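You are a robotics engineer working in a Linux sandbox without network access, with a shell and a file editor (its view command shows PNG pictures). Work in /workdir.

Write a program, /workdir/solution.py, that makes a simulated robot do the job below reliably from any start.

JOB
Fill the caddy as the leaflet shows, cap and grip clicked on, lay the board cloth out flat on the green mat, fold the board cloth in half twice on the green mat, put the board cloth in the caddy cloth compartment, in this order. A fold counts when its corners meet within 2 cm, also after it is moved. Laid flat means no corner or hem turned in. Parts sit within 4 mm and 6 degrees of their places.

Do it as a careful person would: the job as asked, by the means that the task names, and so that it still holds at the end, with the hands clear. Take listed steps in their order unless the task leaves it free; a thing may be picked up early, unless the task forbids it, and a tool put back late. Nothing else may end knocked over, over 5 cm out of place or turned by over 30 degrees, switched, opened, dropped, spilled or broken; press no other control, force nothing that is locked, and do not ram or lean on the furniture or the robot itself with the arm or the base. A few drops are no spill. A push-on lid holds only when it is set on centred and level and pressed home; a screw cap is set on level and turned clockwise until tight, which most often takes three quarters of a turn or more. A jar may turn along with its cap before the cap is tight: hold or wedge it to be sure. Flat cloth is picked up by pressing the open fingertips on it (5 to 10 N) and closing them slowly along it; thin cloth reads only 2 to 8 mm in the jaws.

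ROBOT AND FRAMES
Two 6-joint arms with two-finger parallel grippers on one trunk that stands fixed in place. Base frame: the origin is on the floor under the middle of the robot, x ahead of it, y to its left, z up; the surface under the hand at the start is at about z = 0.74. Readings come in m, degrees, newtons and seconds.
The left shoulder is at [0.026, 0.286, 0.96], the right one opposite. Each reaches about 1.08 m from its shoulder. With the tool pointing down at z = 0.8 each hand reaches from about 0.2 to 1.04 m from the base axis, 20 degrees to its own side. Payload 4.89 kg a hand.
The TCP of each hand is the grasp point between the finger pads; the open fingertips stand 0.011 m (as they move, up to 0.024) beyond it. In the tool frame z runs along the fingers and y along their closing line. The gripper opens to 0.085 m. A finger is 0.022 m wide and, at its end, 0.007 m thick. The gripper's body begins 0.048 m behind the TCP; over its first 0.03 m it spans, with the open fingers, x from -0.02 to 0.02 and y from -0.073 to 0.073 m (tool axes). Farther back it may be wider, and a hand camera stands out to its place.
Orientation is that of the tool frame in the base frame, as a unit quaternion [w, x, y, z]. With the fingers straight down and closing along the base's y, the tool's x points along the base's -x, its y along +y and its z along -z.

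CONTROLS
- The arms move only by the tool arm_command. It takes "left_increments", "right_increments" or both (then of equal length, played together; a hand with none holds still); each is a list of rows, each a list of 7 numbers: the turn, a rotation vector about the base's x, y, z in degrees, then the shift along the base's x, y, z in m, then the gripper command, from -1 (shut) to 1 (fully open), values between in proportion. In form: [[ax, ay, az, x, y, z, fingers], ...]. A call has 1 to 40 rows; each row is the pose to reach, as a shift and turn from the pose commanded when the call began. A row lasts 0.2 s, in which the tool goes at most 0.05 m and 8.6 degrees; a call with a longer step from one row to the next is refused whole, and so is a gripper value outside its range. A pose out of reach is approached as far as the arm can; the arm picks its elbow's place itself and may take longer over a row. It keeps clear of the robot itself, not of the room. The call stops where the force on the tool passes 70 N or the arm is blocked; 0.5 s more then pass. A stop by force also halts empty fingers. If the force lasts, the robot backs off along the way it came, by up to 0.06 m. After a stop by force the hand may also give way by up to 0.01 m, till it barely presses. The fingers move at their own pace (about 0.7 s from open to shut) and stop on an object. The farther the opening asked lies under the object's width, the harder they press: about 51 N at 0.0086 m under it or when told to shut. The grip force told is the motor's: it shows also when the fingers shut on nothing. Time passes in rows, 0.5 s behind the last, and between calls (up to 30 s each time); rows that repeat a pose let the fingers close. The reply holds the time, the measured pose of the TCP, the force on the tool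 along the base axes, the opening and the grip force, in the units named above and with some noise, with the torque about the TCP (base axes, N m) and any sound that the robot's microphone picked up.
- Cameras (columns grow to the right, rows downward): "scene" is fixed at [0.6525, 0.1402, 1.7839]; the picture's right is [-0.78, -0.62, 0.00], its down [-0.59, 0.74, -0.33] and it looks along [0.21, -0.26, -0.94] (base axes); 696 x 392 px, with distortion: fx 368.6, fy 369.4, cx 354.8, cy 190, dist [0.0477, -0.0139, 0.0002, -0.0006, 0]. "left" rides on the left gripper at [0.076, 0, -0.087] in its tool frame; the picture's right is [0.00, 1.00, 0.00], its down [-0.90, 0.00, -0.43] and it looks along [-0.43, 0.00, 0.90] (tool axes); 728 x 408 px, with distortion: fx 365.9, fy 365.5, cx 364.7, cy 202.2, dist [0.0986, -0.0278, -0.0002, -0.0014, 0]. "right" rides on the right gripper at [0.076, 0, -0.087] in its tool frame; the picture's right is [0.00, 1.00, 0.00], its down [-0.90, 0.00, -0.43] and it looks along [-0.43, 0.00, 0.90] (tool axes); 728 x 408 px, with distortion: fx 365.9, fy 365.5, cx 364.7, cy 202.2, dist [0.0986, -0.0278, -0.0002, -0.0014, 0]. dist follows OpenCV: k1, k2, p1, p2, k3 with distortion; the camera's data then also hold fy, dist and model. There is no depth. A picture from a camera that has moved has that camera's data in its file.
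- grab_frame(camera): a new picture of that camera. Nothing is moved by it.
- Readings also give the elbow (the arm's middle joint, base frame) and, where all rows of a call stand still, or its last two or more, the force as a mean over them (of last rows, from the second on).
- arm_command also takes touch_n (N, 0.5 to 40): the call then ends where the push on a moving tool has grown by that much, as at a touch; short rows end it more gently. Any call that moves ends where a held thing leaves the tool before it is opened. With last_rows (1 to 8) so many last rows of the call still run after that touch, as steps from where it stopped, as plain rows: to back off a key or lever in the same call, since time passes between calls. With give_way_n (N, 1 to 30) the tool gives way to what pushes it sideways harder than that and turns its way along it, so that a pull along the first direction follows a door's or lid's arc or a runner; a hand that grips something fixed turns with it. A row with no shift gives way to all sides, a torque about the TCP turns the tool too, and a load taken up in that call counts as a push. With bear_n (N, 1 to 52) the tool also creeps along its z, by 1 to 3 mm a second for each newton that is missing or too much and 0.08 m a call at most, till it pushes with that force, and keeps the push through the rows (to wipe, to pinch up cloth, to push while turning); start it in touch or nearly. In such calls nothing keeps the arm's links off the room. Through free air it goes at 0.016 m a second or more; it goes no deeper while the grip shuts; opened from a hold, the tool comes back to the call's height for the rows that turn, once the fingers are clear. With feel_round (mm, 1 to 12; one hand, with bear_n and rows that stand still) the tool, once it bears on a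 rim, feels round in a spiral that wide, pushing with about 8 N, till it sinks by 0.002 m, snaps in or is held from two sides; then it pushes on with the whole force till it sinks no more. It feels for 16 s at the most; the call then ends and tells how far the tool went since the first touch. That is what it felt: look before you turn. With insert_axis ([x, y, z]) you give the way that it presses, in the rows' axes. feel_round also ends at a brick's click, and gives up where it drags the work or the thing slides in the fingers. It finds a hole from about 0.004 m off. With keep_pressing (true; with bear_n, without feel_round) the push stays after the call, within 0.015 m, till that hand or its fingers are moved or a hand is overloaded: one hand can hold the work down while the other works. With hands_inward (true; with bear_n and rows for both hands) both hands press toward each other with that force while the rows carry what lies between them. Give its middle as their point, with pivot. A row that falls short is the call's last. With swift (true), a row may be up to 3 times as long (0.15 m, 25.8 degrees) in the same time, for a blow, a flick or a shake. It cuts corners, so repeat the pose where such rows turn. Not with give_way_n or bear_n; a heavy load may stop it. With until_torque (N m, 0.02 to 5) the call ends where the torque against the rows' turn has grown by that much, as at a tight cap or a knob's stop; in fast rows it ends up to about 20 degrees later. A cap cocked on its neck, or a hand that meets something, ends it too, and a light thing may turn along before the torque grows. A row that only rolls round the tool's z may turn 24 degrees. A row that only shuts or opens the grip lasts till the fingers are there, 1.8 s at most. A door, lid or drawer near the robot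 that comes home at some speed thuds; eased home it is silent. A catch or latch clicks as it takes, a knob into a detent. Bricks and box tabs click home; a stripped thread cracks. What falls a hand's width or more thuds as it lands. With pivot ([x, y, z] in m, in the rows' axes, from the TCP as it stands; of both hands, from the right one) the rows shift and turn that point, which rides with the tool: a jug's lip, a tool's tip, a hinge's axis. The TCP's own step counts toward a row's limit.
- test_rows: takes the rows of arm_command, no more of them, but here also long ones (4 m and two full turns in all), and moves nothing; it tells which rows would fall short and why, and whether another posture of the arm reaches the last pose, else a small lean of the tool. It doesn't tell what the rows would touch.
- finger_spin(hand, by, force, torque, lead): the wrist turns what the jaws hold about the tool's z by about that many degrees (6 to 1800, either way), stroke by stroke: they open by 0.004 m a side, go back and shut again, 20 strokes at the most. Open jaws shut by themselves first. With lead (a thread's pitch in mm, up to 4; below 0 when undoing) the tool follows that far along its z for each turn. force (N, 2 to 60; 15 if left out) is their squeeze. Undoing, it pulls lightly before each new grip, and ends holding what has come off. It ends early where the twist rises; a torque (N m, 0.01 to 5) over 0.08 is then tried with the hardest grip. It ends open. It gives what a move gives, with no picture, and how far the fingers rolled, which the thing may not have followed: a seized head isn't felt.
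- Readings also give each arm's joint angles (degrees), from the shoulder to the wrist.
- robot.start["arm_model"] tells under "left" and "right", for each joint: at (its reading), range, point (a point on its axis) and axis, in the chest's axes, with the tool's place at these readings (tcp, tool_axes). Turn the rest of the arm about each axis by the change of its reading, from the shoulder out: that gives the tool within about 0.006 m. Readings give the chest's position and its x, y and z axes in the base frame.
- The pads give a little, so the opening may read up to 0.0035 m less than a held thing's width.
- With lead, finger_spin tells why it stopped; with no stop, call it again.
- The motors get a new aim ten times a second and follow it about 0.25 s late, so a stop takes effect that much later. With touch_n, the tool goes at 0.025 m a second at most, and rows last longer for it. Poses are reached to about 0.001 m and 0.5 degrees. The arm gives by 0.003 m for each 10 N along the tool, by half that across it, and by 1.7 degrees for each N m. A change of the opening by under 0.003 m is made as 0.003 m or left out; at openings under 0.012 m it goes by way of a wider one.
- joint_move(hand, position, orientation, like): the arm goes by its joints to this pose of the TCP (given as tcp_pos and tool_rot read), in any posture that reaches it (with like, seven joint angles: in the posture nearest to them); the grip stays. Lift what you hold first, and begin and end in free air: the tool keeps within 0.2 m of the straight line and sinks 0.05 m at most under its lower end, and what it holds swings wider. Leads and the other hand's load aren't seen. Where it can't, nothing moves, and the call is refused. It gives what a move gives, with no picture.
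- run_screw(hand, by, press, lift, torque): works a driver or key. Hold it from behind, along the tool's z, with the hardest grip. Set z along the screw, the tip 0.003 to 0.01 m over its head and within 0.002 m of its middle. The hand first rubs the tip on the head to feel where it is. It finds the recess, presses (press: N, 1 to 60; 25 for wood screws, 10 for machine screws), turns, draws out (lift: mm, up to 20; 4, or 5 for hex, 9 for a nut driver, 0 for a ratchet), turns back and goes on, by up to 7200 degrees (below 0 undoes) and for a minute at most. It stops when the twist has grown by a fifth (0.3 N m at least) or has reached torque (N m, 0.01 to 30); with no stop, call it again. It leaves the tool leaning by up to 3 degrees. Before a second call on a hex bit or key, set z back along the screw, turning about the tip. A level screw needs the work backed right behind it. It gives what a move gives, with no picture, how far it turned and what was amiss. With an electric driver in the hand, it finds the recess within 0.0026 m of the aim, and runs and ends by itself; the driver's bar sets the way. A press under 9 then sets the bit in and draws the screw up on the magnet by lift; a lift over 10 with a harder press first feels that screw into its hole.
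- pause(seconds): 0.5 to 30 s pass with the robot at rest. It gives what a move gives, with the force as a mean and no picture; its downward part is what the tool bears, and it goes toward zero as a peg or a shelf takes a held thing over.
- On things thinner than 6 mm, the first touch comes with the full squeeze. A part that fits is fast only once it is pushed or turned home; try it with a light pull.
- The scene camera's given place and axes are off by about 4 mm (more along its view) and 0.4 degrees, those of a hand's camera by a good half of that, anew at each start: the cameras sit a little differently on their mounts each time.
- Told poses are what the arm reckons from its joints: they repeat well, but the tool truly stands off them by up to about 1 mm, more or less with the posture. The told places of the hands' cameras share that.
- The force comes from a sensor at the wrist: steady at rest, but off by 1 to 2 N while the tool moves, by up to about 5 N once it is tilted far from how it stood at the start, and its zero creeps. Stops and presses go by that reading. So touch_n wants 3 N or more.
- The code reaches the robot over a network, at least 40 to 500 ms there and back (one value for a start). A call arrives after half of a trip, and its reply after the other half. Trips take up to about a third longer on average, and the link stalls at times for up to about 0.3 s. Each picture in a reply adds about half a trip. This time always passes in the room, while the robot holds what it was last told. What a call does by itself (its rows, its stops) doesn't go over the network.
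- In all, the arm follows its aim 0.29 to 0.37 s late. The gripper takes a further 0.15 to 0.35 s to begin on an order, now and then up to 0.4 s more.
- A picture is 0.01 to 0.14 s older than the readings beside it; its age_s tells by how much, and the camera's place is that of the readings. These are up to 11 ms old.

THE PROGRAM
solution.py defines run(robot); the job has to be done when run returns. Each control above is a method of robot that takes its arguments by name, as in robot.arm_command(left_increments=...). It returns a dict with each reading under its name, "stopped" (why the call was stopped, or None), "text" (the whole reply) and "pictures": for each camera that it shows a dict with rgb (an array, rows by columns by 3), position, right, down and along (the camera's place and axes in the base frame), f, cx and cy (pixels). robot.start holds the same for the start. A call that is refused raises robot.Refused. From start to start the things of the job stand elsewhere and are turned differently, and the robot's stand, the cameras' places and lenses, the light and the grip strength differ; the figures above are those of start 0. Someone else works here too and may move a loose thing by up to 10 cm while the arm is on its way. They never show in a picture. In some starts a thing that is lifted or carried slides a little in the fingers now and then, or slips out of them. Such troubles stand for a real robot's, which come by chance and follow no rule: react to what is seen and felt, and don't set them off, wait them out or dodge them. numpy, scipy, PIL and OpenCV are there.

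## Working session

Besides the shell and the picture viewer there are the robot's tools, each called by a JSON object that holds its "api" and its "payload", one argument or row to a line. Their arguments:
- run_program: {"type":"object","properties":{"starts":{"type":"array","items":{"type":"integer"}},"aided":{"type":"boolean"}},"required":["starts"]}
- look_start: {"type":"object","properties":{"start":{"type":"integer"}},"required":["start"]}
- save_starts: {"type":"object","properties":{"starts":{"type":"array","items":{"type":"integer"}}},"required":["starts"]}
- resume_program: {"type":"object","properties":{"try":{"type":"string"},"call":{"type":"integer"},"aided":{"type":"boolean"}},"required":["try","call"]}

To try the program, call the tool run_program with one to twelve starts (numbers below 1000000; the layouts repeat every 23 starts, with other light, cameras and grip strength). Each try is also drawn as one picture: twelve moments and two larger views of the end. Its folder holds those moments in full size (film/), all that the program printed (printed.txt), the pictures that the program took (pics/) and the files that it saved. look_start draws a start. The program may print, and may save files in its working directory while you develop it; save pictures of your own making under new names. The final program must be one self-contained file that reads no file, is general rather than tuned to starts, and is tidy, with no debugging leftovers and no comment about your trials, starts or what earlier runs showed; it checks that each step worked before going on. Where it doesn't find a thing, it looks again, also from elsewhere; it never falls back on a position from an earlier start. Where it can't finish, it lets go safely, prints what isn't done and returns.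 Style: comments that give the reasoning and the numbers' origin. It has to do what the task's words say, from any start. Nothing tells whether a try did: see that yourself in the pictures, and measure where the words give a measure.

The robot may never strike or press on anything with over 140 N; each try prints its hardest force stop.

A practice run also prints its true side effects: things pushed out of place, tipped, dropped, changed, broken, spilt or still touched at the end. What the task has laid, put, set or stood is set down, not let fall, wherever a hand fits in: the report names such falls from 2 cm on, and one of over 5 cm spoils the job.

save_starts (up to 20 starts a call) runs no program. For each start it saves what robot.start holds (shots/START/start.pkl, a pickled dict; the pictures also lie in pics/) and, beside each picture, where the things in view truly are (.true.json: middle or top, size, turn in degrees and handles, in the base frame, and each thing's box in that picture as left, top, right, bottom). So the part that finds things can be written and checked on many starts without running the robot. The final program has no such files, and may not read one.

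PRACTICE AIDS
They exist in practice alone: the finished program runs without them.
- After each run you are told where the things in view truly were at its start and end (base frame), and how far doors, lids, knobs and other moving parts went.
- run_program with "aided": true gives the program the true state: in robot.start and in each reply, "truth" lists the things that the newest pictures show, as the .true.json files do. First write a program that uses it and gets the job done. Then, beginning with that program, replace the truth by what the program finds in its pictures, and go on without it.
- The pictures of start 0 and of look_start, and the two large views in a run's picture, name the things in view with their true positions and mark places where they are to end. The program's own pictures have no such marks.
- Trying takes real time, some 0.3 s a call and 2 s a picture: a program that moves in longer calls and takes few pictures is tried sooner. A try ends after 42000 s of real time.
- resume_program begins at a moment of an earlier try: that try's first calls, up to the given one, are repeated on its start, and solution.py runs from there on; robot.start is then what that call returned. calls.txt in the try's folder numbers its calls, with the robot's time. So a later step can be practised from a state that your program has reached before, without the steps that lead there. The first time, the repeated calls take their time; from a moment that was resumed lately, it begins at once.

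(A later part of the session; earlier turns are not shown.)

```bash
cd /workdir; cat src/c_eyes.py
```

```text
# ---------------------------------------------------------------- finding things

PARK = {LEFT: (np.array([0.55, 0.55, 1.02]), tool()), RIGHT: (np.array([0.55, -0.45, 1.02]), tool())}
TABLE_EDGE = 0.585
FOUND = 0.6     # true outlines match to 0.75 or more, wrong ones to 0.5 at the most


def sight(hand, target, spin, distance):
    """The pose whose camera looks at the target from as nearly above as the arm can reach."""
    away = unit((target - BASE[hand]) * [1, 1, 0])
    for slant in range(0, 51, 5):
        swing = turn(slant * np.cross(away, UP))
        R = swing @ tool(spin, -20)     # the target shows above the fingers
        p = target + distance * swing @ UP - R @ CAMERA
        if in_reach(hand, p, R):
            break
    return p, R


def caddy_guesses(pictures, plan):
    """Its grey gives the caddy within 2 cm; the pattern of holes and dots does the rest."""
    grey = plan.votes(pictures, 'grey', TABLE + CADDY_TOP)
    smooth = plan.blur(grey, 0.002)
    marks = np.array([mark.mean(0)[:2] for mark in CADDY_MARKS])
    between = np.vstack([marks[:8] + [0.018, 0], marks[:4] + [0, 0.016],
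                         ring(0.026, 0, *BOTTLE_HOLE[:2], count=8)[:, :2]])
    shifts = np.arange(-0.024, 0.025, 0.003)
    for patch in plan.patches(grey > 0.5, 0.02, 0.025)[:2]:
        middle, along = rectangle(patch)
        for yaw in (along - 90, along + 90):
            poses = grid(shifts, shifts, np.arange(-9, 10, 1.5)) + [*middle, yaw]
            turned = rz(poses[:, 2])[:, :2, :2].transpose(0, 2, 1)
            score = (plan.read(smooth, poses[:, None, :2] + between @ turned).mean(1)
                     - plan.read(smooth, poses[:, None, :2] + marks @ turned).mean(1))
            for pose in poses[np.argsort(-score)[[0, 5, 20]]]:
                yield Thing('caddy', at(pose, TABLE + 0.001), rz(pose[2]))  # partly on the 2 mm mat


def box_guesses(name, pictures, plan):
    shape = SHAPES[name]
    mask = np.uint8(plan.votes(pictures, shape.colour, TABLE + shape.height) > 0.5)
    mask = cv2.morphologyEx(mask, cv2.MORPH_OPEN, plan.disc(0.012))   # no thin dark walls and shadows
    for patch in plan.patches(mask, 0.3 * shape.width * shape.length, 0.012)[:5]:
        middle, along = rectangle(patch)
        yield Thing(name, at(middle, TABLE), rz(along))


def round_guesses(name, pictures, plan):
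    """Rough poses for a round part, standing or lying, from where the pictures have its colour."""
    shape = SHAPES[name]
    radius, half = shape.width / 2, shape.outline[:, 2].max() / 2
    # Pictures from different sides agree on the colour only where the part stands.
    votes = np.mean([plan.votes(pictures, shape.colour, TABLE + z) for z in shape.plain], 0)
    for xy in plan.peaks(plan.blur(votes, 0.6 * radius) - plan.blur(votes, 2 * radius), 6, 0.008):
        yield (Thing(name, at(xy, TABLE + RACK_FLOOR), sunk=RACK_TOP - 0.003) if name in PENS
               else Thing(name, at(xy, TABLE)))
    # Lying, it has its colour at both ends, whatever is printed between them, and not around.
    votes = plan.votes(pictures, shape.colour, TABLE + radius)
    cells, yaws = np.arange(-26, 27) * plan.cell, np.arange(0, 180, 5)
    scores = []
    for yaw in yaws:
        along, aside = abs(grid(cells, cells) @ rz(yaw)[:2, :2]).T.reshape(2, len(cells), -1)
        beyond = np.maximum(along - half, aside - radius)
        ends, around = (beyond < 0) & (along > half - 0.03), (beyond > 0) & (beyond < 0.008)
        scores.append(cv2.filter2D(votes, -1, ends / ends.sum() - around / around.sum()))
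    for xy in plan.peaks(np.max(scores, 0), 4, 0.015):
        R = rz(yaws[plan.read(np.argmax(scores, 0), xy)]) @ ry(90)
        yield Thing(name, at(xy, TABLE + radius) - R[:, 2] * half, R)


def right_way_round(part, pictures):
    """A fallen part's outline fits either way round; a detail at one end tells which."""
    length = part.shape.outline[:, 2].max()
    other = fit(part.posed(part.place([0, 0, length]), part.R @ rx(180)), pictures, LYING, reaches=(12, 8, 5, 3))

    def evidence(thing, picture):
        def colours(z, by=0):
            return picture.sample(picture.project(thing.place(ring(0.003, z, count=8)) + by)[None])

        if part.name in PENS:
            return max(colours(PEN_BAND + z, 0.007 * UP).min() for z in (-0.003, 0, 0.003))
        # Seen end on, the cap's mouth is darker than its top, and the bottle's foot than its neck.
        facing = max(unit(thing.p - picture.eye) @ thing.R[:, 2], 0)
        return facing * ({'cap': 0.4, 'bottle': 0.7}[part.name] - colours(-0.3 * facing * part.shape.width).mean())

    dbg('  round', [[round(float(evidence(t, p)), 2) for p in pictures] for t in (part, other)])  #DBG
    return max(part, other, key=lambda thing: sum(evidence(thing, picture) for picture in pictures))


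class Eyes:
    """Keeps track of where things are. The kit is seen with the right hand's camera."""

    def __init__(self, arms):
        self.arms = arms
        self.mounts = {camera: np.zeros(6) for camera in (*HANDS, 'scene')}
        self.things = {}    # the caddy and the loose parts
        self.load = None    # what the right hand holds, in the tool's frame
        self.fixed = np.empty((0, 4))   # balls for the pens' rack and the leaflet
        self.mat = self.dots = None

    def snap(self, camera):
        arms = self.arms
        hand = (*arms.pose(camera), arms.opening(camera)) if camera in HANDS else None
        return Picture(arms.picture(camera), self.mounts[camera], hand)

    def look(self, hand, target, spin, distance):
        self.arms.travel(hand, sight(hand, target, spin, distance))
        return self.snap(hand)

    def around(self, hand, target, distance, spins=(-70, 0, 70), aside=0.):
        """Pictures of a spot from several sides, beginning with the side that is nearest."""
        if posture(hand, *self.arms.pose(hand))[1] * posture(hand, *sight(hand, target, spins[-1], distance))[1] > 0:
            spins = spins[::-1]
        return [self.look(hand, target + at(aside * heading(spin), 0), spin, distance) for spin in spins]

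    def everything(self, *skip):
        things = list(self.things.values())
        if 'caddy' in self.things:
            things += self.things['caddy'].carried()
        return [thing for thing in things if thing.name not in skip]

    def obstacles(self, *skip):
        return np.vstack([self.fixed, *(thing.balls() for thing in self.everything(*skip))])

    def fit(self, thing, pictures, freedom=STANDING, **options):
        others = list(self.things.values()) if thing.name == 'caddy' else self.everything()
        if self.load and len(pictures) == 1:
            others.append(self.load.out_of(*self.arms.pose(RIGHT)))
        return fit(thing, pictures, freedom, others, **options)

    def on_mat(self, p, margin):
        return (abs((p - self.mat.p) @ self.mat.R)[..., :2] < MAT_HALF + margin).all(-1)

    # ---- searching

    def kit_plan(self):
        return Plan([TABLE_EDGE, self.mat.p[1] - 0.9], [1.22, self.mat.p[1] + 0.25], 0.003)

    def sweep(self):
        """Overlapping pictures of the table from the mat's middle to its right end."""
        return [self.look(RIGHT, np.array([0.87, self.mat.p[1] + y, TABLE]), spin, 0.39) for y, spin in
                [(-0.68, 90), (-0.5, 90), (-0.32, 90), (-0.14, 90), (-0.14, -90), (-0.42, -90)]]

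    def search(self, name, pictures, plan, also=(), reaches=(10, 6, 3, 2.5)):
        """The pose that explains the pictures best, or None."""
        if name == 'caddy':
            contents = self.things[name].contents if name in self.things else ()
            guesses = [Thing(name, guess.p, guess.R, contents=contents) for guess in caddy_guesses(pictures, plan)]
        else:
            taken = [thing.balls() for thing in self.everything(name, 'caddy')]
            guesses = (box_guesses if SHAPES[name].length else round_guesses)(name, pictures, plan)
            guesses = [guess for guess in guesses
                       if all(room_between(guess.balls(), balls) > -0.012 for balls in taken)] + [*also]

        def worth(thing):
            return thing.match * min(thing.views / 1.2, 1) ** 0.5

        fits = sorted((self.fit(guess, pictures, STANDING if guess.upright else LYING, reaches=reaches)
                       for guess in guesses), key=worth)
        if fits and name != 'caddy' and worth(fits[-1]) < 0.8:     # it may lean on something
            # On the caddy's wall, that lifts its middle by 0.02 and tips it by 20 degrees.
            leaning = [self.fit(guess.moved(np.array([0, 0, 0.02 * abs(way), *(20 * way * guess.across)])),
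                                pictures, ANY_WAY, reaches=(14, 10, 6, 4, 3, 2.5))
                       for guess in fits[-3:] for way in (0, -1, 1)]
            fits += [thing for thing in sorted(leaning, key=worth) if worth(thing) > worth(fits[-1]) + 0.12]
        dbg('  search', name, ['%.2f/%.1f' % (f.match, f.views) for f in fits[::-1][:4]], fits[-1].p if fits else None, fits[-1].R[2, 2] if fits else None)  #DBG
        if not fits or worth(fits[-1]) < FOUND:
            return None
        return fits[-1]

    def find(self, name, also=()):
        """Look for a thing where it was, then all over the kit's side of the table."""
        found = None
        if name in self.things:
            spot = self.things[name].place([0, 0.1, 0] if name == 'caddy' else [0, 0, 0])
            pictures = self.around(RIGHT, at(spot, TABLE + 0.02), 0.36, aside=0.06)
            found = self.search(name, pictures, self.kit_plan(), also)
        found = found or self.search(name, self.sweep(), self.kit_plan(), also)
        if not found:
            raise Trouble(f'the {name} is nowhere to be seen')
        if not found.upright:
            # It is looked at once more from close by, and toward each end; not from where the leaflet stands.
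            axis, middle = np.cross(found.across, UP), found.middle
            pictures = self.around(RIGHT, middle, 0.33, aside=0.06) + [
                self.look(RIGHT, spot, wrap(bearing(found.across), 180), 0.33)
                for spot in (middle - 0.17 * axis, middle + 0.17 * axis) if spot[0] < 1.05]
            found = self.search(name, pictures, self.kit_plan(), [found]) or found
            if found.lying and not found.shape.length:
                found = right_way_round(found, pictures)
        self.things[name] = found
        self.audit(name)  #DBG
        return found

    def check(self, name, picture, if_hidden=True):
        """Whether the picture has a thing about where it was; if so, its place is brought up to date."""
        before = self.things[name]
        now = self.fit(before, [picture], reaches=(10, 6, 3, 2.5))
        dbg('  check', name, 'match %.2f views %.2f' % (now.match, now.views), ((now.p - before.p) * 1000).round(1), '%.1f' % wrap(now.yaw - before.yaw))  #DBG
        if now.views < (2.5 if name == 'caddy' else 0.3):
            return if_hidden
        if now.match >= FOUND:
            self.things[name] = now
        self.audit(name)  #DBG
        return now.match >= FOUND

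    def audit(self, name, thing=None, tag='audit'):  #DBG
        thing = thing or self.things[name]; key = {'caddy': 'caddy', 'pad': 'pad', 'grip': 'grip', 'bottle': 'bottle', 'cap': 'cap'}.get(name, 'pen')  #DBG
        c = thing.place([0, 0, 0.018 if name == 'caddy' else 0.0115 if name == 'pad' else thing.shape.height / 2])  #DBG
        t = min((t for t in self.arms.truth or () if t['name'].endswith(key) and 'centre' in t), key=lambda t: norm(t['centre'] - c), default=None)  #DBG
        if t: e = c - t['centre']; dbg('   ', tag, name, 'err', (e * 1000).round(1), 'tilt', t['tilt'], 'yaw %.1f' % wrap(thing.yaw - t['yaw'], 180) if key in ('caddy', 'pad', 'grip') else '', 'BAD' if norm(e) > 0.003 else '')  #DBG

    # ---- the first look
    # The scene camera may stand so low, or so far aside, that little is seen by it.

    def find_mat(self):
        plan = Plan([TABLE_EDGE, -0.6], [1.2, 0.8], 0.003)
        for y in (0.15, 0.4, -0.05):
            picture = self.look(LEFT, np.array([0.85, y, TABLE]), 0, 0.5)
            for patch in plan.patches(plan.votes([picture], 'mat', MAT_Z) > 0.5, 0.02, 0.01)[:1]:
                # The caddy may hide much of its right side, so the guess goes by the left and far edges.
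                corner = np.percentile(patch, 99.5, axis=0)
                self.mat = fit(Thing('mat', at(corner - MAT_HALF, MAT_Z)), [picture], STANDING, reaches=(14, 8, 5, 3))
                dbg('first mat', self.mat.p, self.mat.yaw, self.mat.match, corner - MAT_HALF)  #DBG
                return
        raise Trouble('the mat is nowhere to be seen')

    def find_leaflet(self):
        """Its print gives the line on which the leaflet stands; from there it leans back by 35 degrees."""
        picture = self.look(RIGHT, self.mat.p + [0.22, -0.2, 0], 0, 0.48)
        plan = Plan(self.mat.p[:2] + [MAT_HALF[0] + 0.01, -0.7], [1.3, self.mat.p[1] + 0.4], 0.004)
        for thing in self.everything():
            balls = thing.balls()[:, None]
            picture.cover(picture.free, np.vstack(balls[..., :3] + (balls[..., 3:] + 0.015) * ring(1, 0, count=8)))
        ink = plan.votes([picture], 'ink', TABLE)
        for patch in plan.patches(cv2.dilate(ink, plan.disc(0.035)), 0.03, 0.01)[:1]:
            xy = patch[plan.read(ink, patch) > 0]
            # Of the lines that touch the print from in front, the foot is the nearest to its middle.
            R = min(rz(np.arange(-20, 21)), key=lambda R: -np.percentile((xy - xy.mean(0)) @ R[:2, 0], 1))
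            depth, along = (xy @ R[:2, :2]).T
            foot = np.percentile(depth, 1) - 0.015
            span = along[depth < foot + 0.11]
            y, z = grid(np.arange(span.min() - 0.02, span.max() + 0.03, 0.03), np.arange(0.01, 0.27, 0.03)).T
            centres = np.c_[foot + 0.02 + 0.7 * z, y, TABLE + z] @ R.T
            self.fixed = np.vstack([self.fixed, np.c_[centres, np.full(len(z), 0.02)]])

    def read_dots(self, pictures):
        """Which pen goes into which hole."""
        spots = self.things['caddy'].place(DOTS)[None]
        votes = np.array([sum(looks(SHAPES[pen].colour, picture.sample(picture.project(spots)))[0]
                              & (picture.sample(picture.project(spots), picture.free)[0] > 0)
                              for picture in pictures) for pen in PENS])
        self.dots = [PENS[k] for k in linear_sum_assignment(-votes.T)[1]]

    def survey(self):
        self.arms.travel(RIGHT, PARK[RIGHT])
        self.find_mat()
        self.arms.travel(LEFT, PARK[LEFT])
        pictures, plan = self.sweep(), self.kit_plan()
        caddy = self.search('caddy', pictures, plan, reaches=(10, 6, 5)) or self.find('caddy')
        # Close-ups of the holes from three sides tell how the camera sits on its mount.
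        pictures += self.around(RIGHT, caddy.place([0, 0.11, CADDY_TOP]), 0.25, (-90, 0, 90))
        self.things['caddy'] = fit(caddy, pictures, STANDING, reaches=(8, 5, 3, 2.5, 2.5), calibrate=True)
        self.read_dots(pictures)
        # Things of a colour of their own come first; they then rule out wrong guesses for the others.
        parts = ('grip', *PENS[1:], 'pad', 'bottle', PENS[0], 'cap')
        for name in parts:
            found = self.search(name, pictures, plan)
            if found:
                self.things[name] = found
        for name in parts:
            self.things[name] = self.fit(self.things[name], pictures) if name in self.things else self.find(name)
        feet = np.array([self.things[pen].p[:2] for pen in PENS])
        middle, along = rectangle(feet)
        reach = norm(feet - middle).max() + 0.009
        rack = [[*(middle + t * heading(along)), TABLE + 0.015, 0.019] for t in np.linspace(-reach, reach, 13)]
        self.fixed = np.array(rack)
        self.find_leaflet()
```

```bash
cd /workdir; sed -n 1,340p src/f_cloth.py
```

```text
# ---------------------------------------------------------------- spreading, folding, stowing

BITE = 0.04     # the opening with which the cloth is pinched
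FINGER = 0.011  # half a finger's width
SLANT = 31


def tips(xyz, R, gap=0.):
    """The pose that has the middle between the fingertips at this point."""
    return np.array(xyz, float) - tip(gap) * R[:, 2], R


def hovering(xy, R, gap, distance=0.14):
    """From where the fingers come down on a spot: along their own axis, which keeps the two arms apart."""
    return tips(at(xy, MAT_Z) - distance * R[:, 2], R, gap)


class Pair:
    """The hands as one body: for each, its fingertips' place from their middle and its orientation."""

    def __init__(self, hands):
        self.hands = hands

    @classmethod
    def abreast(cls, width, spin, lean):
        return cls({hand: (np.array([0, -SIDE[hand] * width / 2, 0]), tool(SIDE[hand] * spin, lean))
                    for hand in HANDS})

    def poses(self, x, y, z, tilt=0., spin=0., slant=np.eye(3)):
        """The hands' poses, with the fingers tilted forward by at least that, and more for reach."""
        for more in range(0, 40, 2):
            swing = slant @ ry(-tilt - more) @ rz(spin)
            poses = {hand: tips([x, y, z] + swing @ place, swing @ R) for hand, (place, R) in self.hands.items()}
            if all(posture(hand, *pose)[0] < MAX_STRETCH for hand, pose in poses.items()):
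                break
        if more: dbg('   more tilt', x, y, z, tilt, more)  #DBG
        return poses

    def ways(self, stops):
        poses = [self.poses(*stop) for stop in stops]
        return {hand: [pose[hand] for pose in poses] for hand in self.hands}


class Spoilt(Exception):
    """A move went wrong, and the cloth has to be looked at anew."""


class Cloth:
    def __init__(self, arms, eyes, kit):
        self.arms, self.eyes, self.kit = arms, eyes, kit
        self.seen = None    # its latest outline
        self.tried = []     # where corners were pinched
        self.zero = 0.      # what the force sensors read just before the fingers touched down

    @property
    def y(self):
        return self.eyes.mat.p[1]

    # ---- looking

    def park(self, hand):
        if norm(self.arms.pos(hand) - PARK[hand][0]) > 0.01:
            self.arms.gap[hand] = OPEN
            self.arms.travel(hand, PARK[hand])

    def calibrate(self):
        """Three views of the mat's edges tell how the left camera sits on its mount."""
        self.park(RIGHT)
        self.eyes.find_mat()
        pictures = self.eyes.around(LEFT, self.eyes.mat.p, 0.42, (90, 0, -90))
        self.eyes.mat = fit(self.eyes.mat, pictures, STANDING, reaches=(12, 8, 5, 3, 2.5), calibrate=True)
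        dbg('mat', self.eyes.mat.p, self.eyes.mat.yaw, self.eyes.mat.match, self.eyes.mounts[LEFT])  #DBG

    def view(self, target, distance):
        """The hand that is nearer to the target, and its picture from above; the other keeps out of the way."""
        hand, other = (LEFT, RIGHT) if target[1] > self.y - 0.12 else (RIGHT, LEFT)
        self.park(other)
        self.arms.gap[hand] = OPEN
        return hand, self.eyes.look(hand, at(target, TABLE), SIDE[hand] * 90, distance)

    def whereabouts(self):
        plan = Plan([TABLE_EDGE - 0.05, self.y - 0.7], [1.15, self.y + 0.8], 0.004)
        for y in (0.2, -0.1, -0.4, 0.5):
            _, picture = self.view([0.8, self.y + y], 0.52)
            for patch in plan.patches(plan.votes([picture], 'orange', MAT_Z) > 0.5, 0.004, 0.01):
                return patch.mean(0)
        raise Trouble('the cloth is nowhere to be seen')

    def look(self, target, distance, z=MAT_Z + 0.001):
        """Get the cloth's whole outline. Returns the hand that saw it."""
        for _ in range(5):
            hand, picture = self.view(target, distance)
            plan = Plan(np.subtract(target[:2], 0.3), np.add(target[:2], 0.3), 0.001)
            mask = plan.votes([picture], 'orange', z) > 0.5
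            mask = cv2.morphologyEx(np.uint8(mask), cv2.MORPH_CLOSE, plan.disc(0.002))
            if mask.sum() * plan.cell ** 2 < 0.004:
                target = self.whereabouts()
                continue
            self.seen = Outline(plan, mask)
            self.audit(picture, plan, z)  #DBG
            shown = cv2.erode(picture.sample(plan.where(picture, z), picture.free), plan.disc(0.003), borderValue=0)
            if plan.read(shown, self.seen.xy).all():
                return hand
            target, distance = self.seen.middle, min(distance + 0.06, 0.58)
        raise Trouble('the cloth cannot be seen as a whole')

    def truth(self, tag, camera=None):  #DBG
        if camera and self.arms.robot.start.get('truth'): self.arms.picture(camera)  #DBG
        for t in self.arms.truth or ():  #DBG
            if t['name'] == 'board cloth':  #DBG
                C = np.array(t['own_corners']); self.C = C; d = sorted(norm(a - b) for i, a in enumerate(C) for b in C[:i])  #DBG
                dbg('TRUE', tag, '%.0f' % self.arms.last['time'], C.round(3).tolist(), 'open', t['lies_open'], 'top', t['top_z'], 'pairs', (np.array(d) * 1000).round().astype(int).tolist())  #DBG
                return d  #DBG

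    def audit(self, picture, plan, z):  #DBG
        o = self.seen; self.C = np.zeros((0, 3)); self.truth('look')  #DBG
        dbg('  seen area %.4f' % o.area, 'quad', o.quad.round(3).tolist(), 'sides', (o.sides * 1000).round().astype(int), 'missing', (o.missing * 1000).round().astype(int))  #DBG
        im = np.clip(picture.sample(plan.where(picture, z))[::-1, ::-1, ::-1] * 190, 0, 255).astype(np.uint8).copy()  #DBG
        px = lambda q: (int(len(im[0]) - 1 - (q[1] - plan.low[1]) / plan.cell), int(len(im) - 1 - (q[0] - plan.low[0]) / plan.cell))  #DBG
        for k, q in enumerate(self.C): cv2.circle(im, px(q), 5, (255, 0, 0), -1)  #DBG
        cv2.imwrite('t%03d.png' % _N[0], im)  #DBG

    # ---- the hands' moves

    def fingertips(self, hand):
        return self.arms.pos(hand) + tip(0) * self.arms.rot(hand)[:, 2]

    def orientation(self, hand, places, spins, leans, gap):
        """The orientation nearest to the first spin and lean in which the hand gets to all the places."""
        options = [(abs(spin - spins[0]) + 0.7 * abs(lean - leans[0]), tool(spin, lean))
                   for spin in spins for lean in leans]
        obstacles = self.eyes.obstacles()
        for _, R in sorted(options, key=lambda option: option[0]):
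            p = np.array([pose[0] for xy in places for pose in (tips(at(xy, TABLE), R, gap), hovering(xy, R, gap))])
            Rs = np.tile(R, (len(p), 1, 1))
            if in_reach(hand, p, Rs).all() and clearance(hand, p, Rs, gap, obstacles).min() > 0.006:
                return R
        return None

    def touch(self, spots, gap, over=0.016, distance=0.14):
        """Set the fingertips down on these spots: for each hand a place and an orientation."""
        arms = self.arms
        if any(R is None for _, R in spots.values()):
            raise Spoilt
        arms.gap.update({hand: gap for hand in spots})
        if not arms.go({hand: [hovering(xy, R, gap, distance), tips(at(xy, MAT_Z + over), R, gap)]
                        for hand, (xy, R) in spots.items()}, hold=3):
            raise Spoilt
        self.zero = float(np.clip(max(arms.force(hand)[2] for hand in spots), -2, 3))
        for hand, (xy, R) in spots.items():
            arms.move(hand, tips(at(xy, TABLE - 0.005), R, gap), touch_n=4)

    def pressing(self, force):
        return dict(bear_n=force + self.zero, insert_axis=DOWN)

    def holding(self, hand):
        """The jaws read 0 when they are empty, 0.002 on a single ridge of cloth and 0.008 on a wad."""
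        return 0.001 < self.arms.opening(hand) < 0.012

    def pinch(self, hands, thickness=0.0045):
        """Close slowly while pressing on the cloth, which rises in a ridge between the fingers."""
        for rows, force in ((5, 8), (3, 4)):    # weak jaws stick on the mat until the push is eased
            self.arms.grip({hand: 0 for hand in hands}, rows=rows, hold=2, **self.pressing(force))
            dbg('  pinched', [(h, self.fingertips(h).round(4).tolist(), self.arms.opening(h)) for h in hands])  #DBG
            if max(map(self.arms.opening, hands)) < thickness:
                break
        if not all(map(self.holding, hands)):
            raise Spoilt

    def carry(self, ways, **options):
        arms = self.arms
        done = arms.go(ways, **options)
        for _ in range(3):      # a wad that gives in the jaws stops the move too
            if 'left the tool' in (arms.last['stopped'] or '') and all(map(self.holding, ways)):
                done = arms.send(arms.rest)
        if not done or not all(map(self.holding, ways)):
            dbg('LOST', [self.arms.opening(h) for h in ways], self.arms.last['stopped'])  #DBG
            raise Spoilt

    def let_go(self, gap, back):
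        """Open, draw the fingers out of the cloth that way, and rise."""
        arms = self.arms
        arms.grip({hand: gap for hand in back}, rows=2)
        arms.go({hand: [(arms.pos(hand) + back[hand], None), (arms.pos(hand) + back[hand] + 0.1 * UP, None)]
                 for hand in back}, step=0.025)

    def along_fingers(self):
        return {hand: -0.04 * self.arms.rot(hand)[:, 2] for hand in HANDS}

    def rise(self, *hands):
        self.arms.go({hand: [(self.arms.pos(hand) + by, None) for by in ([0, 0, 0.04], [-0.02, 0, 0.13])] for hand in hands})

    def settle(self):
        """After a mishap: lay on the table whatever the hands still hold, and let go."""
        arms = self.arms
        held = [hand for hand in HANDS if self.holding(hand)]
        keeper = [hand for hand in held if self.fingertips(hand)[2] > 0.765][:1]
        for hand in HANDS:
            if hand not in keeper and norm(arms.pos(hand) - PARK[hand][0]) > 0.01:
                self.let_go(0.03, {hand: 0.01 * UP})
                self.park(hand)
        try:
            for hand in keeper:
                self.trail(hand)
        except Spoilt:      # that hand lost it too
            self.let_go(0.03, {hand: 0.01 * UP for hand in keeper})

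    # ---- spreading

    def corner_grip(self, hand, corner, depth):
        """Leaning back a little, the fingers press with their inner edge, where the corner is wide enough."""
        xy = corner.xy + depth * corner.into
        R = self.orientation(hand, [xy], [bearing(corner.into)], (-4, -10, -16, -22, 6, 14, 22), BITE)
        return None if R is None or xy[0] < TABLE_EDGE + 0.03 else (xy, R)

    def take_corner(self, corners):
        """Pinch the first of these corners that is in reach and was not just tried. Returns it and the hand."""
        corners = sorted(corners, key=lambda corner: any(norm(corner.xy - xy) < 0.02 for xy in self.tried[-2:]))
        for corner, hand in product([*corners, *self.seen.spots()], HANDS):
            grips = [self.corner_grip(hand, corner, depth) for depth in (0.022, 0.035)]
            if None not in grips:
                break
        else:
            raise Trouble('the cloth is out of reach')
        self.tried.append(corner.xy)
        self.park(RIGHT if hand == LEFT else LEFT)
        for xy, R in grips:
            self.touch({hand: (xy, R)}, BITE, over=0.06)
            try:
                self.pinch([hand])
                self.carry({hand: tips(at(xy, TABLE + 0.04), R)}, step=0.015, hold=1)
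                return corner, hand
            except Spoilt:
                self.let_go(BITE, {hand: 0.01 * UP})
        raise Spoilt

    def open_out(self):
        """Draw a corner at one side away from the heap's long axis: its pleats open like a fan."""
        seen = self.seen
        middle, along = rectangle(seen.xy)
        home = np.array([0.78, self.y])

        def outward(corner):
            return heading(along + 90) * np.sign((corner.xy - middle) @ heading(along + 90))

        def worth(corner):
            return ((corner.xy - middle + 0.3 * (home - middle)) @ outward(corner)
                    - 0.3 * abs((corner.xy - middle) @ heading(along)) - 0.0012 * max(corner.angle - 105, 0))

        corner, hand = self.take_corner(sorted(seen.corners(), key=worth, reverse=True))
        start = corner.xy
        end = np.clip(start + 0.24 * unit(outward(corner) + 9 * (home - start)), home - [0.1, 0.1], home + [0.1, 0.3])
        dbg('OPEN OUT', hand, start, end)  #DBG
        R = self.orientation(hand, [end], bearing(start - end) + np.array([0, 30, -30, 60, -60, 90, -90, 135, -135, 180]),
                             (0, 10, -10, 20, -20, 30), 0)
        if R is None:
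            raise Spoilt
        self.carry({hand: [tips(at(end, TABLE + 0.03), R), tips(at(end, MAT_Z + 0.008), R)]}, step=0.025)
        self.let_go(0.05, {hand: 0.02 * UP})
        return (seen.middle + end) / 2

    def trail(self, hand):
        """Let it hang at full length (its diagonal is 0.41), and lay it down in a line.

        What touches down first hung lowest, so that end of the line is a true corner. The left hand
        lays it aslant, with that end where it reaches best.
        """
        arms = self.arms
        start, end = ([0.88, 0.38], [0.67, 0.02]) if hand == LEFT else ([0.88, self.y], [0.66, self.y + 0.05])
        alone = Pair({hand: (np.zeros(3), tool())})
        p = arms.pos(hand)
        above = at(p + 0.05 * unit(BASE[hand] - p), max(p[2], 0.98))    # the reach is shorter up there
        self.carry({hand: [(above, None), alone.poses(*start, 1.18, 35)[hand]]}, step=0.03, hold=5)
        self.carry(alone.ways([(*start, 1.14, 35), (*end, 0.765, 10)]), step=0.025)
        self.let_go(0.05, {hand: 0.02 * UP})
        return np.add(start, end) / 2

    def shake_out(self):
        """Hang it from an outlying corner; from a true one, that leaves it with nothing but pleats."""
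        middle = self.seen.xy.mean(0)
        _, hand = self.take_corner(sorted(self.seen.corners(), key=lambda corner: (
            -norm(corner.xy - middle) - 0.5 * (corner.xy - middle) @ heading(60))))
        dbg('SHAKE OUT', hand)  #DBG
        return self.trail(hand)

    def end_grips(self):
        """Grips on two opposite corners: only those can lie so far apart."""
        pairs = [(a, b) for a, b in permutations(self.seen.corners(), 2)
                 if norm(a.xy - b.xy) > 0.355 and a.xy[1] - b.xy[1] > 0.15]
        for ends in sorted(pairs, key=lambda ends: -norm(ends[0].xy - ends[1].xy)):
            grips = {hand: self.corner_grip(hand, corner, 0.028) for hand, corner in zip(HANDS, ends)}
            if None not in grips.values():
                return grips

    def hem_grip(self, hand, stretch, inward):
        """A grip near the start of this stretch of border that raises a ridge along it."""
        for k in range(18, 80, 4):
            along = unit(stretch[k + 40] - stretch[k - 8])
            across = inward * np.array([-along[1], along[0]])
            xy = stretch[k] + (0.008 + BITE / 2) * across
            # Both fingers have to be on the cloth with their whole width.
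            if all(self.seen.depth(xy + side * (BITE / 2 + 0.002) * across - FINGER * along) > 0.004 for side in (-1, 1)):
                R = self.orientation(hand, [xy], bearing(along) + np.array([0, 12, -12, 24, -24]),
                                     (12, 6, 18, 0, 24, -6, -12, -18), BITE)
                return None if R is None else (xy, R)

    def hem_grips(self):
        """Grips on both ends of a hem, if one is to be seen that the hands reach."""
        if self.seen.area < 0.031:
            return None     # a heap's border is all folds
        # What hung free in the last lay is now on the far side.
        hems = [hem for hem in self.seen.hems() if hem[0] < 3.5 and hem[1][:, 0].min() > TABLE_EDGE + 0.04]
        for odd, stretch in sorted(hems, key=lambda hem: hem[0] - 6 * hem[1][:, 0].mean()):
            ends = sorted([(stretch, 1), (stretch[::-1], -1)], key=lambda end: -end[0][0, 1])
            grips = {hand: self.hem_grip(hand, *end) for hand, end in zip(HANDS, ends)}
            dbg('hem %.1f' % odd, [e[0][0].round(3).tolist() for e in ends], [g is not None for g in grips.values()])  #DBG
            # One behind the other, the hands would be in each other's way.
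            if None not in grips.values() and grips[LEFT][0][1] - grips[RIGHT][0][1] > 0.07:
                return grips

    def stretch(self):
        """Draw the hands apart until the held edge is taut; returns a width that is just slack."""
        arms = self.arms

        def pull():
            return (arms.force(RIGHT)[1] - arms.force(LEFT)[1]) / 2

        slack = pull()
        for _ in range(30):
            width = self.fingertips(LEFT)[1] - self.fingertips(RIGHT)[1]
            if pull() - slack > 3.5 or width > 0.38:
                break
            self.carry({hand: (arms.pos(hand) - [0, SIDE[hand] * 0.004, 0], None) for hand in HANDS}, hold=2)
        dbg('  stretched', width, pull() - slack, [arms.opening(h) for h in HANDS])  #DBG
        return width - 0.006

    def hang_and_lay(self, grips):
        """Lift the cloth with both hands, stretch it, and lay it toward the robot.

        Dragged on, it unrolls what is tucked under at its far end. A held hem is let go beyond
```

```bash
cd /workdir; sed -n 340,660p src/f_cloth.py
```

```text
        Dragged on, it unrolls what is tucked under at its far end. A held hem is let go beyond
        the table's edge, where it falls open.
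        """
        arms = self.arms
        self.touch(grips, BITE, over=0.035)
        self.pinch(HANDS)
        width = norm(self.fingertips(LEFT) - self.fingertips(RIGHT))
        self.carry({hand: (arms.pos(hand) + 0.06 * UP, None) for hand in HANDS}, step=0.015, hold=1)
        self.carry(Pair.abreast(width - 0.015, 90, 15).poses(0.8, max(self.y, 0.06), 1.07, 15), step=0.03, hold=3)
        width = self.stretch()
        pair, y = Pair.abreast(width, 90, 15), max(self.y, width / 2 - 0.11)    # the right hand keeps off the caddy
        self.truth('hanging', 'scene')  #DBG
        self.carry(pair.ways([(0.98, y, 1.05, 45)]), step=0.03, hold=3, ease=True)
        self.carry(pair.ways([(0.93, y, 0.98, 45), (0.82, y, 0.86, 45), (0.67, y, 0.775, 40)]), step=0.025, hold=1)
        # Only a sheet that lies open, or did so before, has weight enough on the table to stay there.
        plan = Plan([0.7, y - 0.25], [1.05, y + 0.25], 0.003)
        area = plan.votes([self.eyes.snap('scene')], 'orange', MAT_Z).sum() * plan.cell ** 2
        dbg('  lying %.4f' % area)  #DBG
        if area > 0.055 or (self.seen.area > 0.062 and 0.22 < width < 0.28):
            self.carry(pair.ways([(TABLE_EDGE - 0.04, y, 0.75, 45)]), step=0.025, hold=1)
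        self.let_go(0.03, self.along_fingers())

    def draw_onto_mat(self, force):
        """Press lightly on its far corners, and draw it along until the near hem is on the mat.

        Leaning fingers press with their rear edge, which takes the cloth along; flat tips slide on it.
        Then they glide on over the corners' tips, which may have curled up.
        """
        arms, seen, spots, shifts = self.arms, self.seen, {}, {}
        depth, width = 0.011, 0.02
        for hand, corner in ((LEFT, FAR_LEFT), (RIGHT, FAR_RIGHT)):
            start = seen.inside(corner, depth, width)
            end = np.array([0.964 - depth, self.y - SIDE[hand] * (seen.sides[2] / 2 + 0.001 - width)])
            R = self.orientation(hand, [start, end + [FINGER + depth - 0.004, 0]], SIDE[hand] * np.array([15, 0]), range(30, 46, 3), 0)
            spots[hand], shifts[hand] = (start + [FINGER, 0], R), at(end - start, 0)
        self.touch(spots, 0)
        arms.go({hand: [(arms.pos(hand) + share * shifts[hand], None) for share in (0, 0, 1)] for hand in HANDS},
                step=0.008, hold=2, **self.pressing(force))
        self.truth('drawn', 'scene')  #DBG
        arms.go({hand: [(arms.pos(hand) + [out * (depth - 0.006), -SIDE[hand] * out * (width - 0.006), up], None)
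                        for out, up in ((0, 0.0045), (0, 0.0045), (1, 0.0045), (1, 0))] for hand in HANDS}, step=0.006, hold=2)
        self.rise(*HANDS)

    def iron(self, corner):
        """Flatten a kinked corner: drawn inward, a tip that is bent down unrolls; then it is pressed."""
        arms, quad = self.arms, self.seen.quad
        hand, other = (LEFT, RIGHT) if corner in (NEAR_LEFT, FAR_LEFT) else (RIGHT, LEFT)
        out = unit(quad[corner] - quad.mean(0))
        xy = quad[corner] - 0.024 * out + [FINGER, 0]
        self.park(other)
        self.touch({hand: (xy, self.orientation(hand, [xy + 0.015 * out], [0], range(30, 46, 3), 0))}, 0, over=0.025)
        arms.move(hand, *[(arms.pos(hand) + at(by * out, up), None) for by, up in (
            (-0.008, 0), (-0.008, 0.004), (-0.008, 0.004), (0.006, 0.004), (0.006, 0), (0.006, 0), (0.013, 0))], step=0.004, hold=2)
        self.rise(hand)

    def on_mat(self):
        return self.eyes.on_mat(np.c_[self.seen.quad, np.full(4, MAT_Z)], 0).all()

    def spread(self):
        self.look(self.whereabouts() if self.seen is None else [0.78, self.y], 0.45)
        lays, force, ironed = 0, 3, False
        for k in range(60):
            seen, target = self.seen, np.array([0.78, self.y])
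            if self.arms.last['time'] > CAP: raise Trouble('time cap')  #DBG
            whole, sharp = abs(seen.sides - CLOTH) < 0.009, seen.missing < np.interp(k, [6, 14], [0.007, 0.0095])
            # The near corners will be hidden by the first fold, which turns a kinked one in.
            sharp[:2] = seen.missing[:2] < (np.interp(k, [20, 40], [0.0065, 0.0095]) if ironed else 0.0042)
            lies_open = whole.all() and self.on_mat()
            if lies_open and sharp.all():
                return
            try:
                if lies_open and not ironed and seen.missing.max() < 0.013:
                    ironed = True
                    dbg('IRON', np.flatnonzero(~sharp))  #DBG
                    for corner in np.flatnonzero(~sharp):
                        self.iron(corner)
                elif whole[2] and sharp[2:].all() and seen.quad[2:, 0].max() < 0.87 and seen.area > 0.055:
                    dbg('DRAW')  #DBG
                    force, ironed = min(force + 2, 9), False    # the fingers may have slid on it the time before
                    self.draw_onto_mat(force)
                elif grips := lays < 5 and (self.hem_grips() or self.end_grips()):
                    lays += 1 if seen.area > 0.06 else 0.5
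                    dbg('HANG', norm(grips[LEFT][0] - grips[RIGHT][0]))  #DBG
                    self.hang_and_lay(grips)
                elif not self.tried and seen.middle[1] > self.y:
                    target = seen.middle
                    target = self.open_out()
                else:
                    lays, target = 0, seen.middle
                    target = self.shake_out()
            except Spoilt:
                dbg('spoilt')  #DBG
                self.settle()
            self.look(target, 0.52)
        raise Trouble('the cloth does not lie flat')

    # ---- folding

    def fold_once(self):
        """Lift it by both ends of its middle line, so that it hangs double, and lay it down."""
        quad, y = self.seen.quad, self.y
        ends = {LEFT: quad[[NEAR_LEFT, FAR_LEFT]].mean(0), RIGHT: quad[[NEAR_RIGHT, FAR_RIGHT]].mean(0)}
        across = unit(ends[LEFT] - ends[RIGHT])
        spots = {hand: ends[hand] + SIDE[hand] * 0.02 * across for hand in HANDS}
        lean = next(lean for lean in range(10, 40, 2) if in_reach(RIGHT, *tips(at(spots[RIGHT], 0.9), tool(90, lean))))
        self.touch({hand: (spots[hand], tool(bearing(SIDE[hand] * across), lean)) for hand in HANDS}, BITE)
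        self.pinch(HANDS)
        pair = Pair.abreast(norm(self.fingertips(LEFT) - self.fingertips(RIGHT)), 90, lean)
        self.carry(pair.ways([(quad[:, 0].mean() + 0.02, y, 0.85), (0.87, y, 0.9)]), step=0.02, hold=2)
        self.carry(pair.ways([(0.87, y, 0.885, 10), (0.8, y, 0.825, 20), (0.73, y, 0.77, 40), (0.7, y, 0.753, 45)]),
                   step=0.02, hold=1)
        self.let_go(0.025, self.along_fingers())
        self.look([0.77, y], 0.42)
        dbg('FOLD1', np.round(self.truth('fold1') or [], 3)[:2])  #DBG
        whole = abs(self.seen.sides - [CLOTH, 0.148] * 2) < [0.012, 0.007] * 2
        if not (whole.all() and self.seen.missing[2:].max() < 0.0075 and self.on_mat()):
            raise Spoilt

    def bare_lower_hem(self, hem, out, R):
        """Push the upper layer back by a few millimetres. Returns where the lower one ends, and how much of it shows."""
        arms = self.arms
        for push in (0.008, 0.01, 0.012, 0.015, 0.018, 0.022, None):   # it springs back by about half
            arms.move(LEFT, (arms.pos(LEFT) + 0.012 * UP, None), tips(at(hem + 0.003 * out, MAT_Z + 0.013), R, BITE), hold=2)
            hem, strip = bared_strip(self.eyes.snap(LEFT), hem, out)
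            dbg('  strip', hem, strip, loud=LAB); self.truth('bared')  #DBG
            if 0.0038 < strip < 0.012:
                return hem, strip
            if push is None or strip >= 0.012:
                raise Spoilt
            self.touch({LEFT: (hem - (strip + 0.014 - FINGER) * out, R)}, BITE, distance=0.025)
            arms.shift(LEFT, at((strip - push) * out, 0), step=0.003, hold=1, **self.pressing(5))

    def pinch_hems(self, hem, out):
        """Fingers that press on two layers pinch only the upper one; a ridge in the lower one raises both."""
        arms, R = self.arms, tool(bearing(-out), -3)
        arms.gap[LEFT] = BITE
        arms.travel(LEFT, hovering(hem, R, BITE))
        hem, strip = self.bare_lower_hem(hem, out, R)
        edge, leaning = hem - min(0.0008 + strip / 2, 0.005) * out, tool(bearing(-out), -40)
        xy, z = edge + FINGER * heading(40)[0] * out, FINGER * heading(40)[1]
        arms.move(LEFT, tips(at(xy, MAT_Z + z + 0.008), leaning, BITE), hold=1)
        arms.move(LEFT, tips(at(xy, TABLE + z - 0.005), leaning, BITE), touch_n=4)
        self.pinch([LEFT], 0.0055)
        dbg('  ridge', arms.opening(LEFT), loud=LAB); self.truth('ridge', LEFT)  #DBG
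        arms.shift(LEFT, 0.005 * UP, step=0.003)
        arms.grip({LEFT: 0.03}, rows=2)
        inside = hem - (strip + 0.012) * out
        arms.move(LEFT, (arms.pos(LEFT) + 0.015 * UP, None), tips(at(inside, MAT_Z + 0.022), R, 0.03), tips(at(inside, MAT_Z + 0.0055), R, 0.01), step=0.01, hold=1)
        arms.grip({LEFT: 0}, rows=4, hold=2)
        dbg('  regrip', arms.opening(LEFT), arms.force(LEFT), loud=LAB); self.truth('regrip', LEFT)  #DBG
        if not self.holding(LEFT):
            raise Spoilt

    def fold_again(self):
        """Lift it by both ends of its short middle line, turn it, and lay it down."""
        arms, quad = self.arms, self.seen.quad
        middle, out = quad.mean(0), unit(quad[2:].mean(0) - quad[:2].mean(0))
        crease, R = self.seen.crossing(middle, -out), tool(bearing(out), 25)
        self.pinch_hems(self.seen.crossing(middle, out), out)
        arms.gap[RIGHT] = 0.036
        # The right hand comes in low, because its wrist would meet the left one on the way down.
        arms.travel(RIGHT, hovering(crease - 0.05 * out - [0, 0.1], R, 0.036), hovering(crease - 0.02 * out, R, 0.036, 0.05))
        self.touch({RIGHT: (crease + 0.021 * out, R)}, 0.036, over=0.02, distance=0.035)
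        self.pinch([RIGHT])
        self.truth('pinched', LEFT)  #DBG
        ends = {hand: self.fingertips(hand) for hand in HANDS}
        middle, back = (ends[LEFT] + ends[RIGHT]) / 2, rz(-bearing(out))
        pair = Pair({hand: (back @ (ends[hand] - middle) + [SIDE[hand] * 0.001, 0, 0], back @ arms.rot(hand)) for hand in HANDS})
        # Hanging level, the lowest layer's corner would meet the mat tip first and be turned under.
        # Held aslant, the closed side lands first and leads the hems into lying down.
        end, stops = np.array([0.685, self.y + 0.06]), []
        for ahead, z, tilt, lying in [(0.205, 0.92, 20, 0), (0.2, 0.885, 20, 0), (0.14, 0.848, 20, 12),
                                      (0.085, 0.817, 30, 32), (0.033, 0.777, 40, 68), (0, 0.76, 45, 90)]:
            stops.append((*(end + ahead * heading(-SLANT)), z, tilt, 90, rz(-SLANT) @ ry(-lying) @ rx(SLANT) @ ry(lying)))
        self.carry(pair.poses(*middle[:2], 0.9, 0, bearing(out)), step=0.02, hold=2)
        self.carry(pair.ways([(*(middle[:2] + share * (stops[0][:2] - middle[:2])), 0.9 + 0.02 * share, 15 * share, (90 - SLANT) * share)
                              for share in (0.25, 0.5, 0.75, 1)] + stops[:1]), hold=3)
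        self.truth('turned', LEFT)  #DBG
        self.carry(pair.ways(stops[1:]), step=0.015, hold=1)
        self.truth('laid', LEFT)  #DBG
        self.let_go(0.025, {hand: 0.04 * unit([-1, 0, 1]) for hand in HANDS})
        self.neaten(end + [0.06, 0], MAT_Z, 1, 0.014, 'FOLD2')
        if not self.on_mat():
            raise Spoilt

    def inspect(self, target, floor, way, tag):
        """The hand that looked, the folded cloth's top corner, the outermost one, and how far any two are apart.

        `way` is 1 if they are on the far side, and -1 if on the near one.
        """
        hand, mirror = self.look(target, 0.3, floor + 0.004), np.array([way, 1, 1])
        seen = self.seen
        d = self.truth(tag)  #DBG
        if seen.area > 0.0255 or (abs(seen.sides - 0.148) > 0.025).any():
            dbg(tag, 'gross')  #DBG
            raise Spoilt
        # From beyond the corner the camera looks into the gaps between the layers.
        corner = at(seen.quad[FAR_LEFT if way > 0 else NEAR_LEFT], TABLE)
        pictures = [self.eyes.look(hand, corner + [way * beyond, beyond, 0], 90 + 45 * way, 0.3).mirrored(mirror)
                    for beyond in (0.03, 0.12)]
        top, outer = stack_corners(pictures, (corner * mirror)[:2], floor)
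        # The bottom corner is hidden. What the other layers leave of the cloth's length tells where it is.
        depth, width = seen.spans(way)
        short = max(outer[:, 0].max() - top[0], 0)
        hidden = [2 * depth - short - (CLOTH - 0.002), max(2 * width - (CLOTH + 0.004), 0), 0.004]
        apart = max(norm(outer - top).max(), norm(hidden))
        dbg('VIEW', _N[0] - 1, hand, floor, corner)  #DBG
        dbg(tag, '%.0f' % self.arms.last['time'], 'est %.0f' % (1000 * apart), ((top - outer.max(0)) * 1000).round().astype(int), (1000 * np.array([depth, width])).round().astype(int), 'true %.0f' % (1000 * d[-1]) if d else '', loud=LAB)  #DBG
        return hand, top * mirror, outer.max(0) * mirror, apart

    def neaten(self, target, floor, way, slack, tag):
        """Stroke the top layer outward till it is short by no more than `slack`, and check the fold."""
        arms = self.arms
        for strokes in range(4):
            hand, top, outer, apart = self.inspect(target, floor, way, tag)
            short = np.maximum((outer - top)[:2] * [way, 1], 0)
            if norm(short) < slack or strokes == 3:
                break
            stroke = unit(short) * min(norm(short), 0.014) * [way, 1]   # it springs back by 4 mm
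            self.touch({hand: (top[:2] + [FINGER - 0.025 * way, -0.025], tool(0, 20))}, 0, over=0.03, distance=0.1)
            arms.move(hand, arms.pose(hand), (arms.pos(hand) + at(stroke, 0), None), step=0.003, hold=2, **self.pressing(3.5))
            self.rise(hand)
        if apart > self.tolerance:
            raise Spoilt

    # ---- stowing

    def pull_to_edge(self):
        """Pull the folded cloth by its spine until that stands out over the table's edge.

        One finger of each hand holds the stack down, while the other sweeps the spine up against it.
        That catches the layers unevenly: it is good for pulling, but lifted so they would shift.
        """
        arms, quad = self.arms, self.seen.quad
        spin, tilt, inside, gap = bearing(quad[NEAR_LEFT] - quad[NEAR_RIGHT]) - 90, 7, 0.022, 0.032
        pair, ahead = Pair.abreast(0.118, 90, 8), at(heading(spin), 0)
        middle, swing = at(quad[:2].mean(0) - [0, 0.004], MAT_Z) + (inside - gap / 2) * ahead, rz(spin) @ ry(-tilt)
        arms.go(Pair.abreast(0.22, 90, 15).poses(*middle[:2], 0.93))
        self.touch({hand: (middle + swing @ place, swing @ R) for hand, (place, R) in pair.hands.items()}, gap, over=0.02)
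        shares = np.minimum(np.arange(1, 10) / 7, 1)
        arms.send({hand: [(arms.pos(hand) + (gap / 2 + 0.004) * share * ahead, arms.rot(hand)) for share in shares] for hand in HANDS},
                  {hand: gap * (1 - shares) for hand in HANDS}, **self.pressing(4))
        dbg('  scooped', [arms.opening(h) for h in HANDS], loud=LAB); self.truth('scooped', LEFT)  #DBG
        x, y, z = np.mean([self.fingertips(hand) for hand in HANDS], 0)
        if all(map(self.holding, HANDS)):
            arms.go(pair.ways([(x, y, z + 0.004, tilt, spin), (TABLE_EDGE - 0.011, y, z + 0.002, tilt)]), step=0.012, hold=1)
        arms.send({hand: [(arms.pos(hand) - [0.003 * share, 0, 0], arms.rot(hand)) for share in shares] for hand in HANDS},
                  {hand: BITE * shares for hand in HANDS})
        target = [self.fingertips(LEFT)[0] + 0.055, y]
        self.rise(*HANDS)
        self.neaten(target, MAT_Z, 1, 0.008, 'edge')

    def take_spine(self, pair):
        """Come at the overhanging spine from behind, raise it on the lower fingers, and close on all four layers."""
        arms, x, y = self.arms, TABLE_EDGE - 0.005, self.seen.quad[:2, 1].mean() - 0.005
        arms.gap.update({LEFT: 0.05, RIGHT: 0.05})
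        arms.go(Pair.abreast(0.22, 90, 11).poses(0.56, y, 0.95, 40))
        arms.go(pair.ways([(0.53, y, 0.8, 65), (0.53, y, 0.745, 65), (x, y, 0.743, 65)]), step=0.025, hold=1)
        arms.grip({LEFT: 0.013, RIGHT: 0.013}, rows=4, hold=1)
        arms.go(pair.poses(x + 0.006, y, 0.756, 60), step=0.01, hold=1)
        arms.grip({LEFT: 0, RIGHT: 0}, rows=5, hold=2)
        self.truth('faces', LEFT)  #DBG
        dbg('  faces', [arms.opening(h) for h in HANDS], [arms.force(h) for h in HANDS])  #DBG
        if not all(map(self.holding, HANDS)):
            raise Spoilt
        self.carry(pair.ways([(0.59, y, 0.78, 35), (0.63, y, 0.85, 30), (0.68, y, 0.92, 20)]), step=0.02, hold=2)

    def stow(self):
        """Lift the folded cloth by its spine, and draw it over the caddy's near wall into the compartment.

        That way its corners trail; lowered from above, they would be turned under on the slippery floor.
        """
        for _ in range(4):
            self.pull_to_edge()
            if self.seen.quad[:2, 0].max() < TABLE_EDGE - 0.01:
                break
        else:
            raise Spoilt
        self.park(LEFT)
        self.kit.see_caddy()
        self.kit.park_caddy()
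        self.park(RIGHT)
        pair = Pair.abreast(0.118, 90, 11)
        self.take_spine(pair)
        x, y = self.eyes.things['caddy'].place(COMPARTMENT)[:2] - [0, 0.003]
        wall = x - 0.099
        self.carry(pair.poses(wall + 0.03, y, 0.93, 10), step=0.03, hold=2, ease=True)
        self.truth('over', LEFT)  #DBG
        self.carry(pair.ways([(wall + ahead, y, z, tilt) for ahead, z, tilt in [
            (-0.05, 0.93, 10), (-0.05, 0.88, 5), (-0.045, 0.8, 0), (0.015, 0.792, -15), (0.055, 0.76, -12),
            (0.105, 0.757, -2), (0.152, 0.757, 6)]]), step=0.013, hold=1)
        self.truth('dragged', LEFT)  #DBG
        # The far fingers stroke the spine down as they leave.
        self.arms.grip({LEFT: 0.018, RIGHT: 0.018}, rows=2)
        self.arms.go(pair.poses(wall + 0.172, y, 0.757, 12), step=0.006, hold=1)
        self.rise(*HANDS)
        self.neaten([x, y], TABLE + CADDY_FLOOR, -1, 0.011, 'STOWED')

    def put_away(self):
        self.calibrate()
        for k in range(30):
            self.tolerance = 0.024
            self.spread()
            dbg('FLAT %.0f' % self.arms.last['time'])  #DBG
            try:
                self.fold_once()
                self.fold_again()
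                self.stow()
                dbg('ACCEPTED')  #DBG
                if LOOP: continue  #DBG
                return
            except Spoilt:
                dbg('SPOILT')  #DBG
                self.settle()
        raise Trouble('the cloth is not folded and stowed')
```

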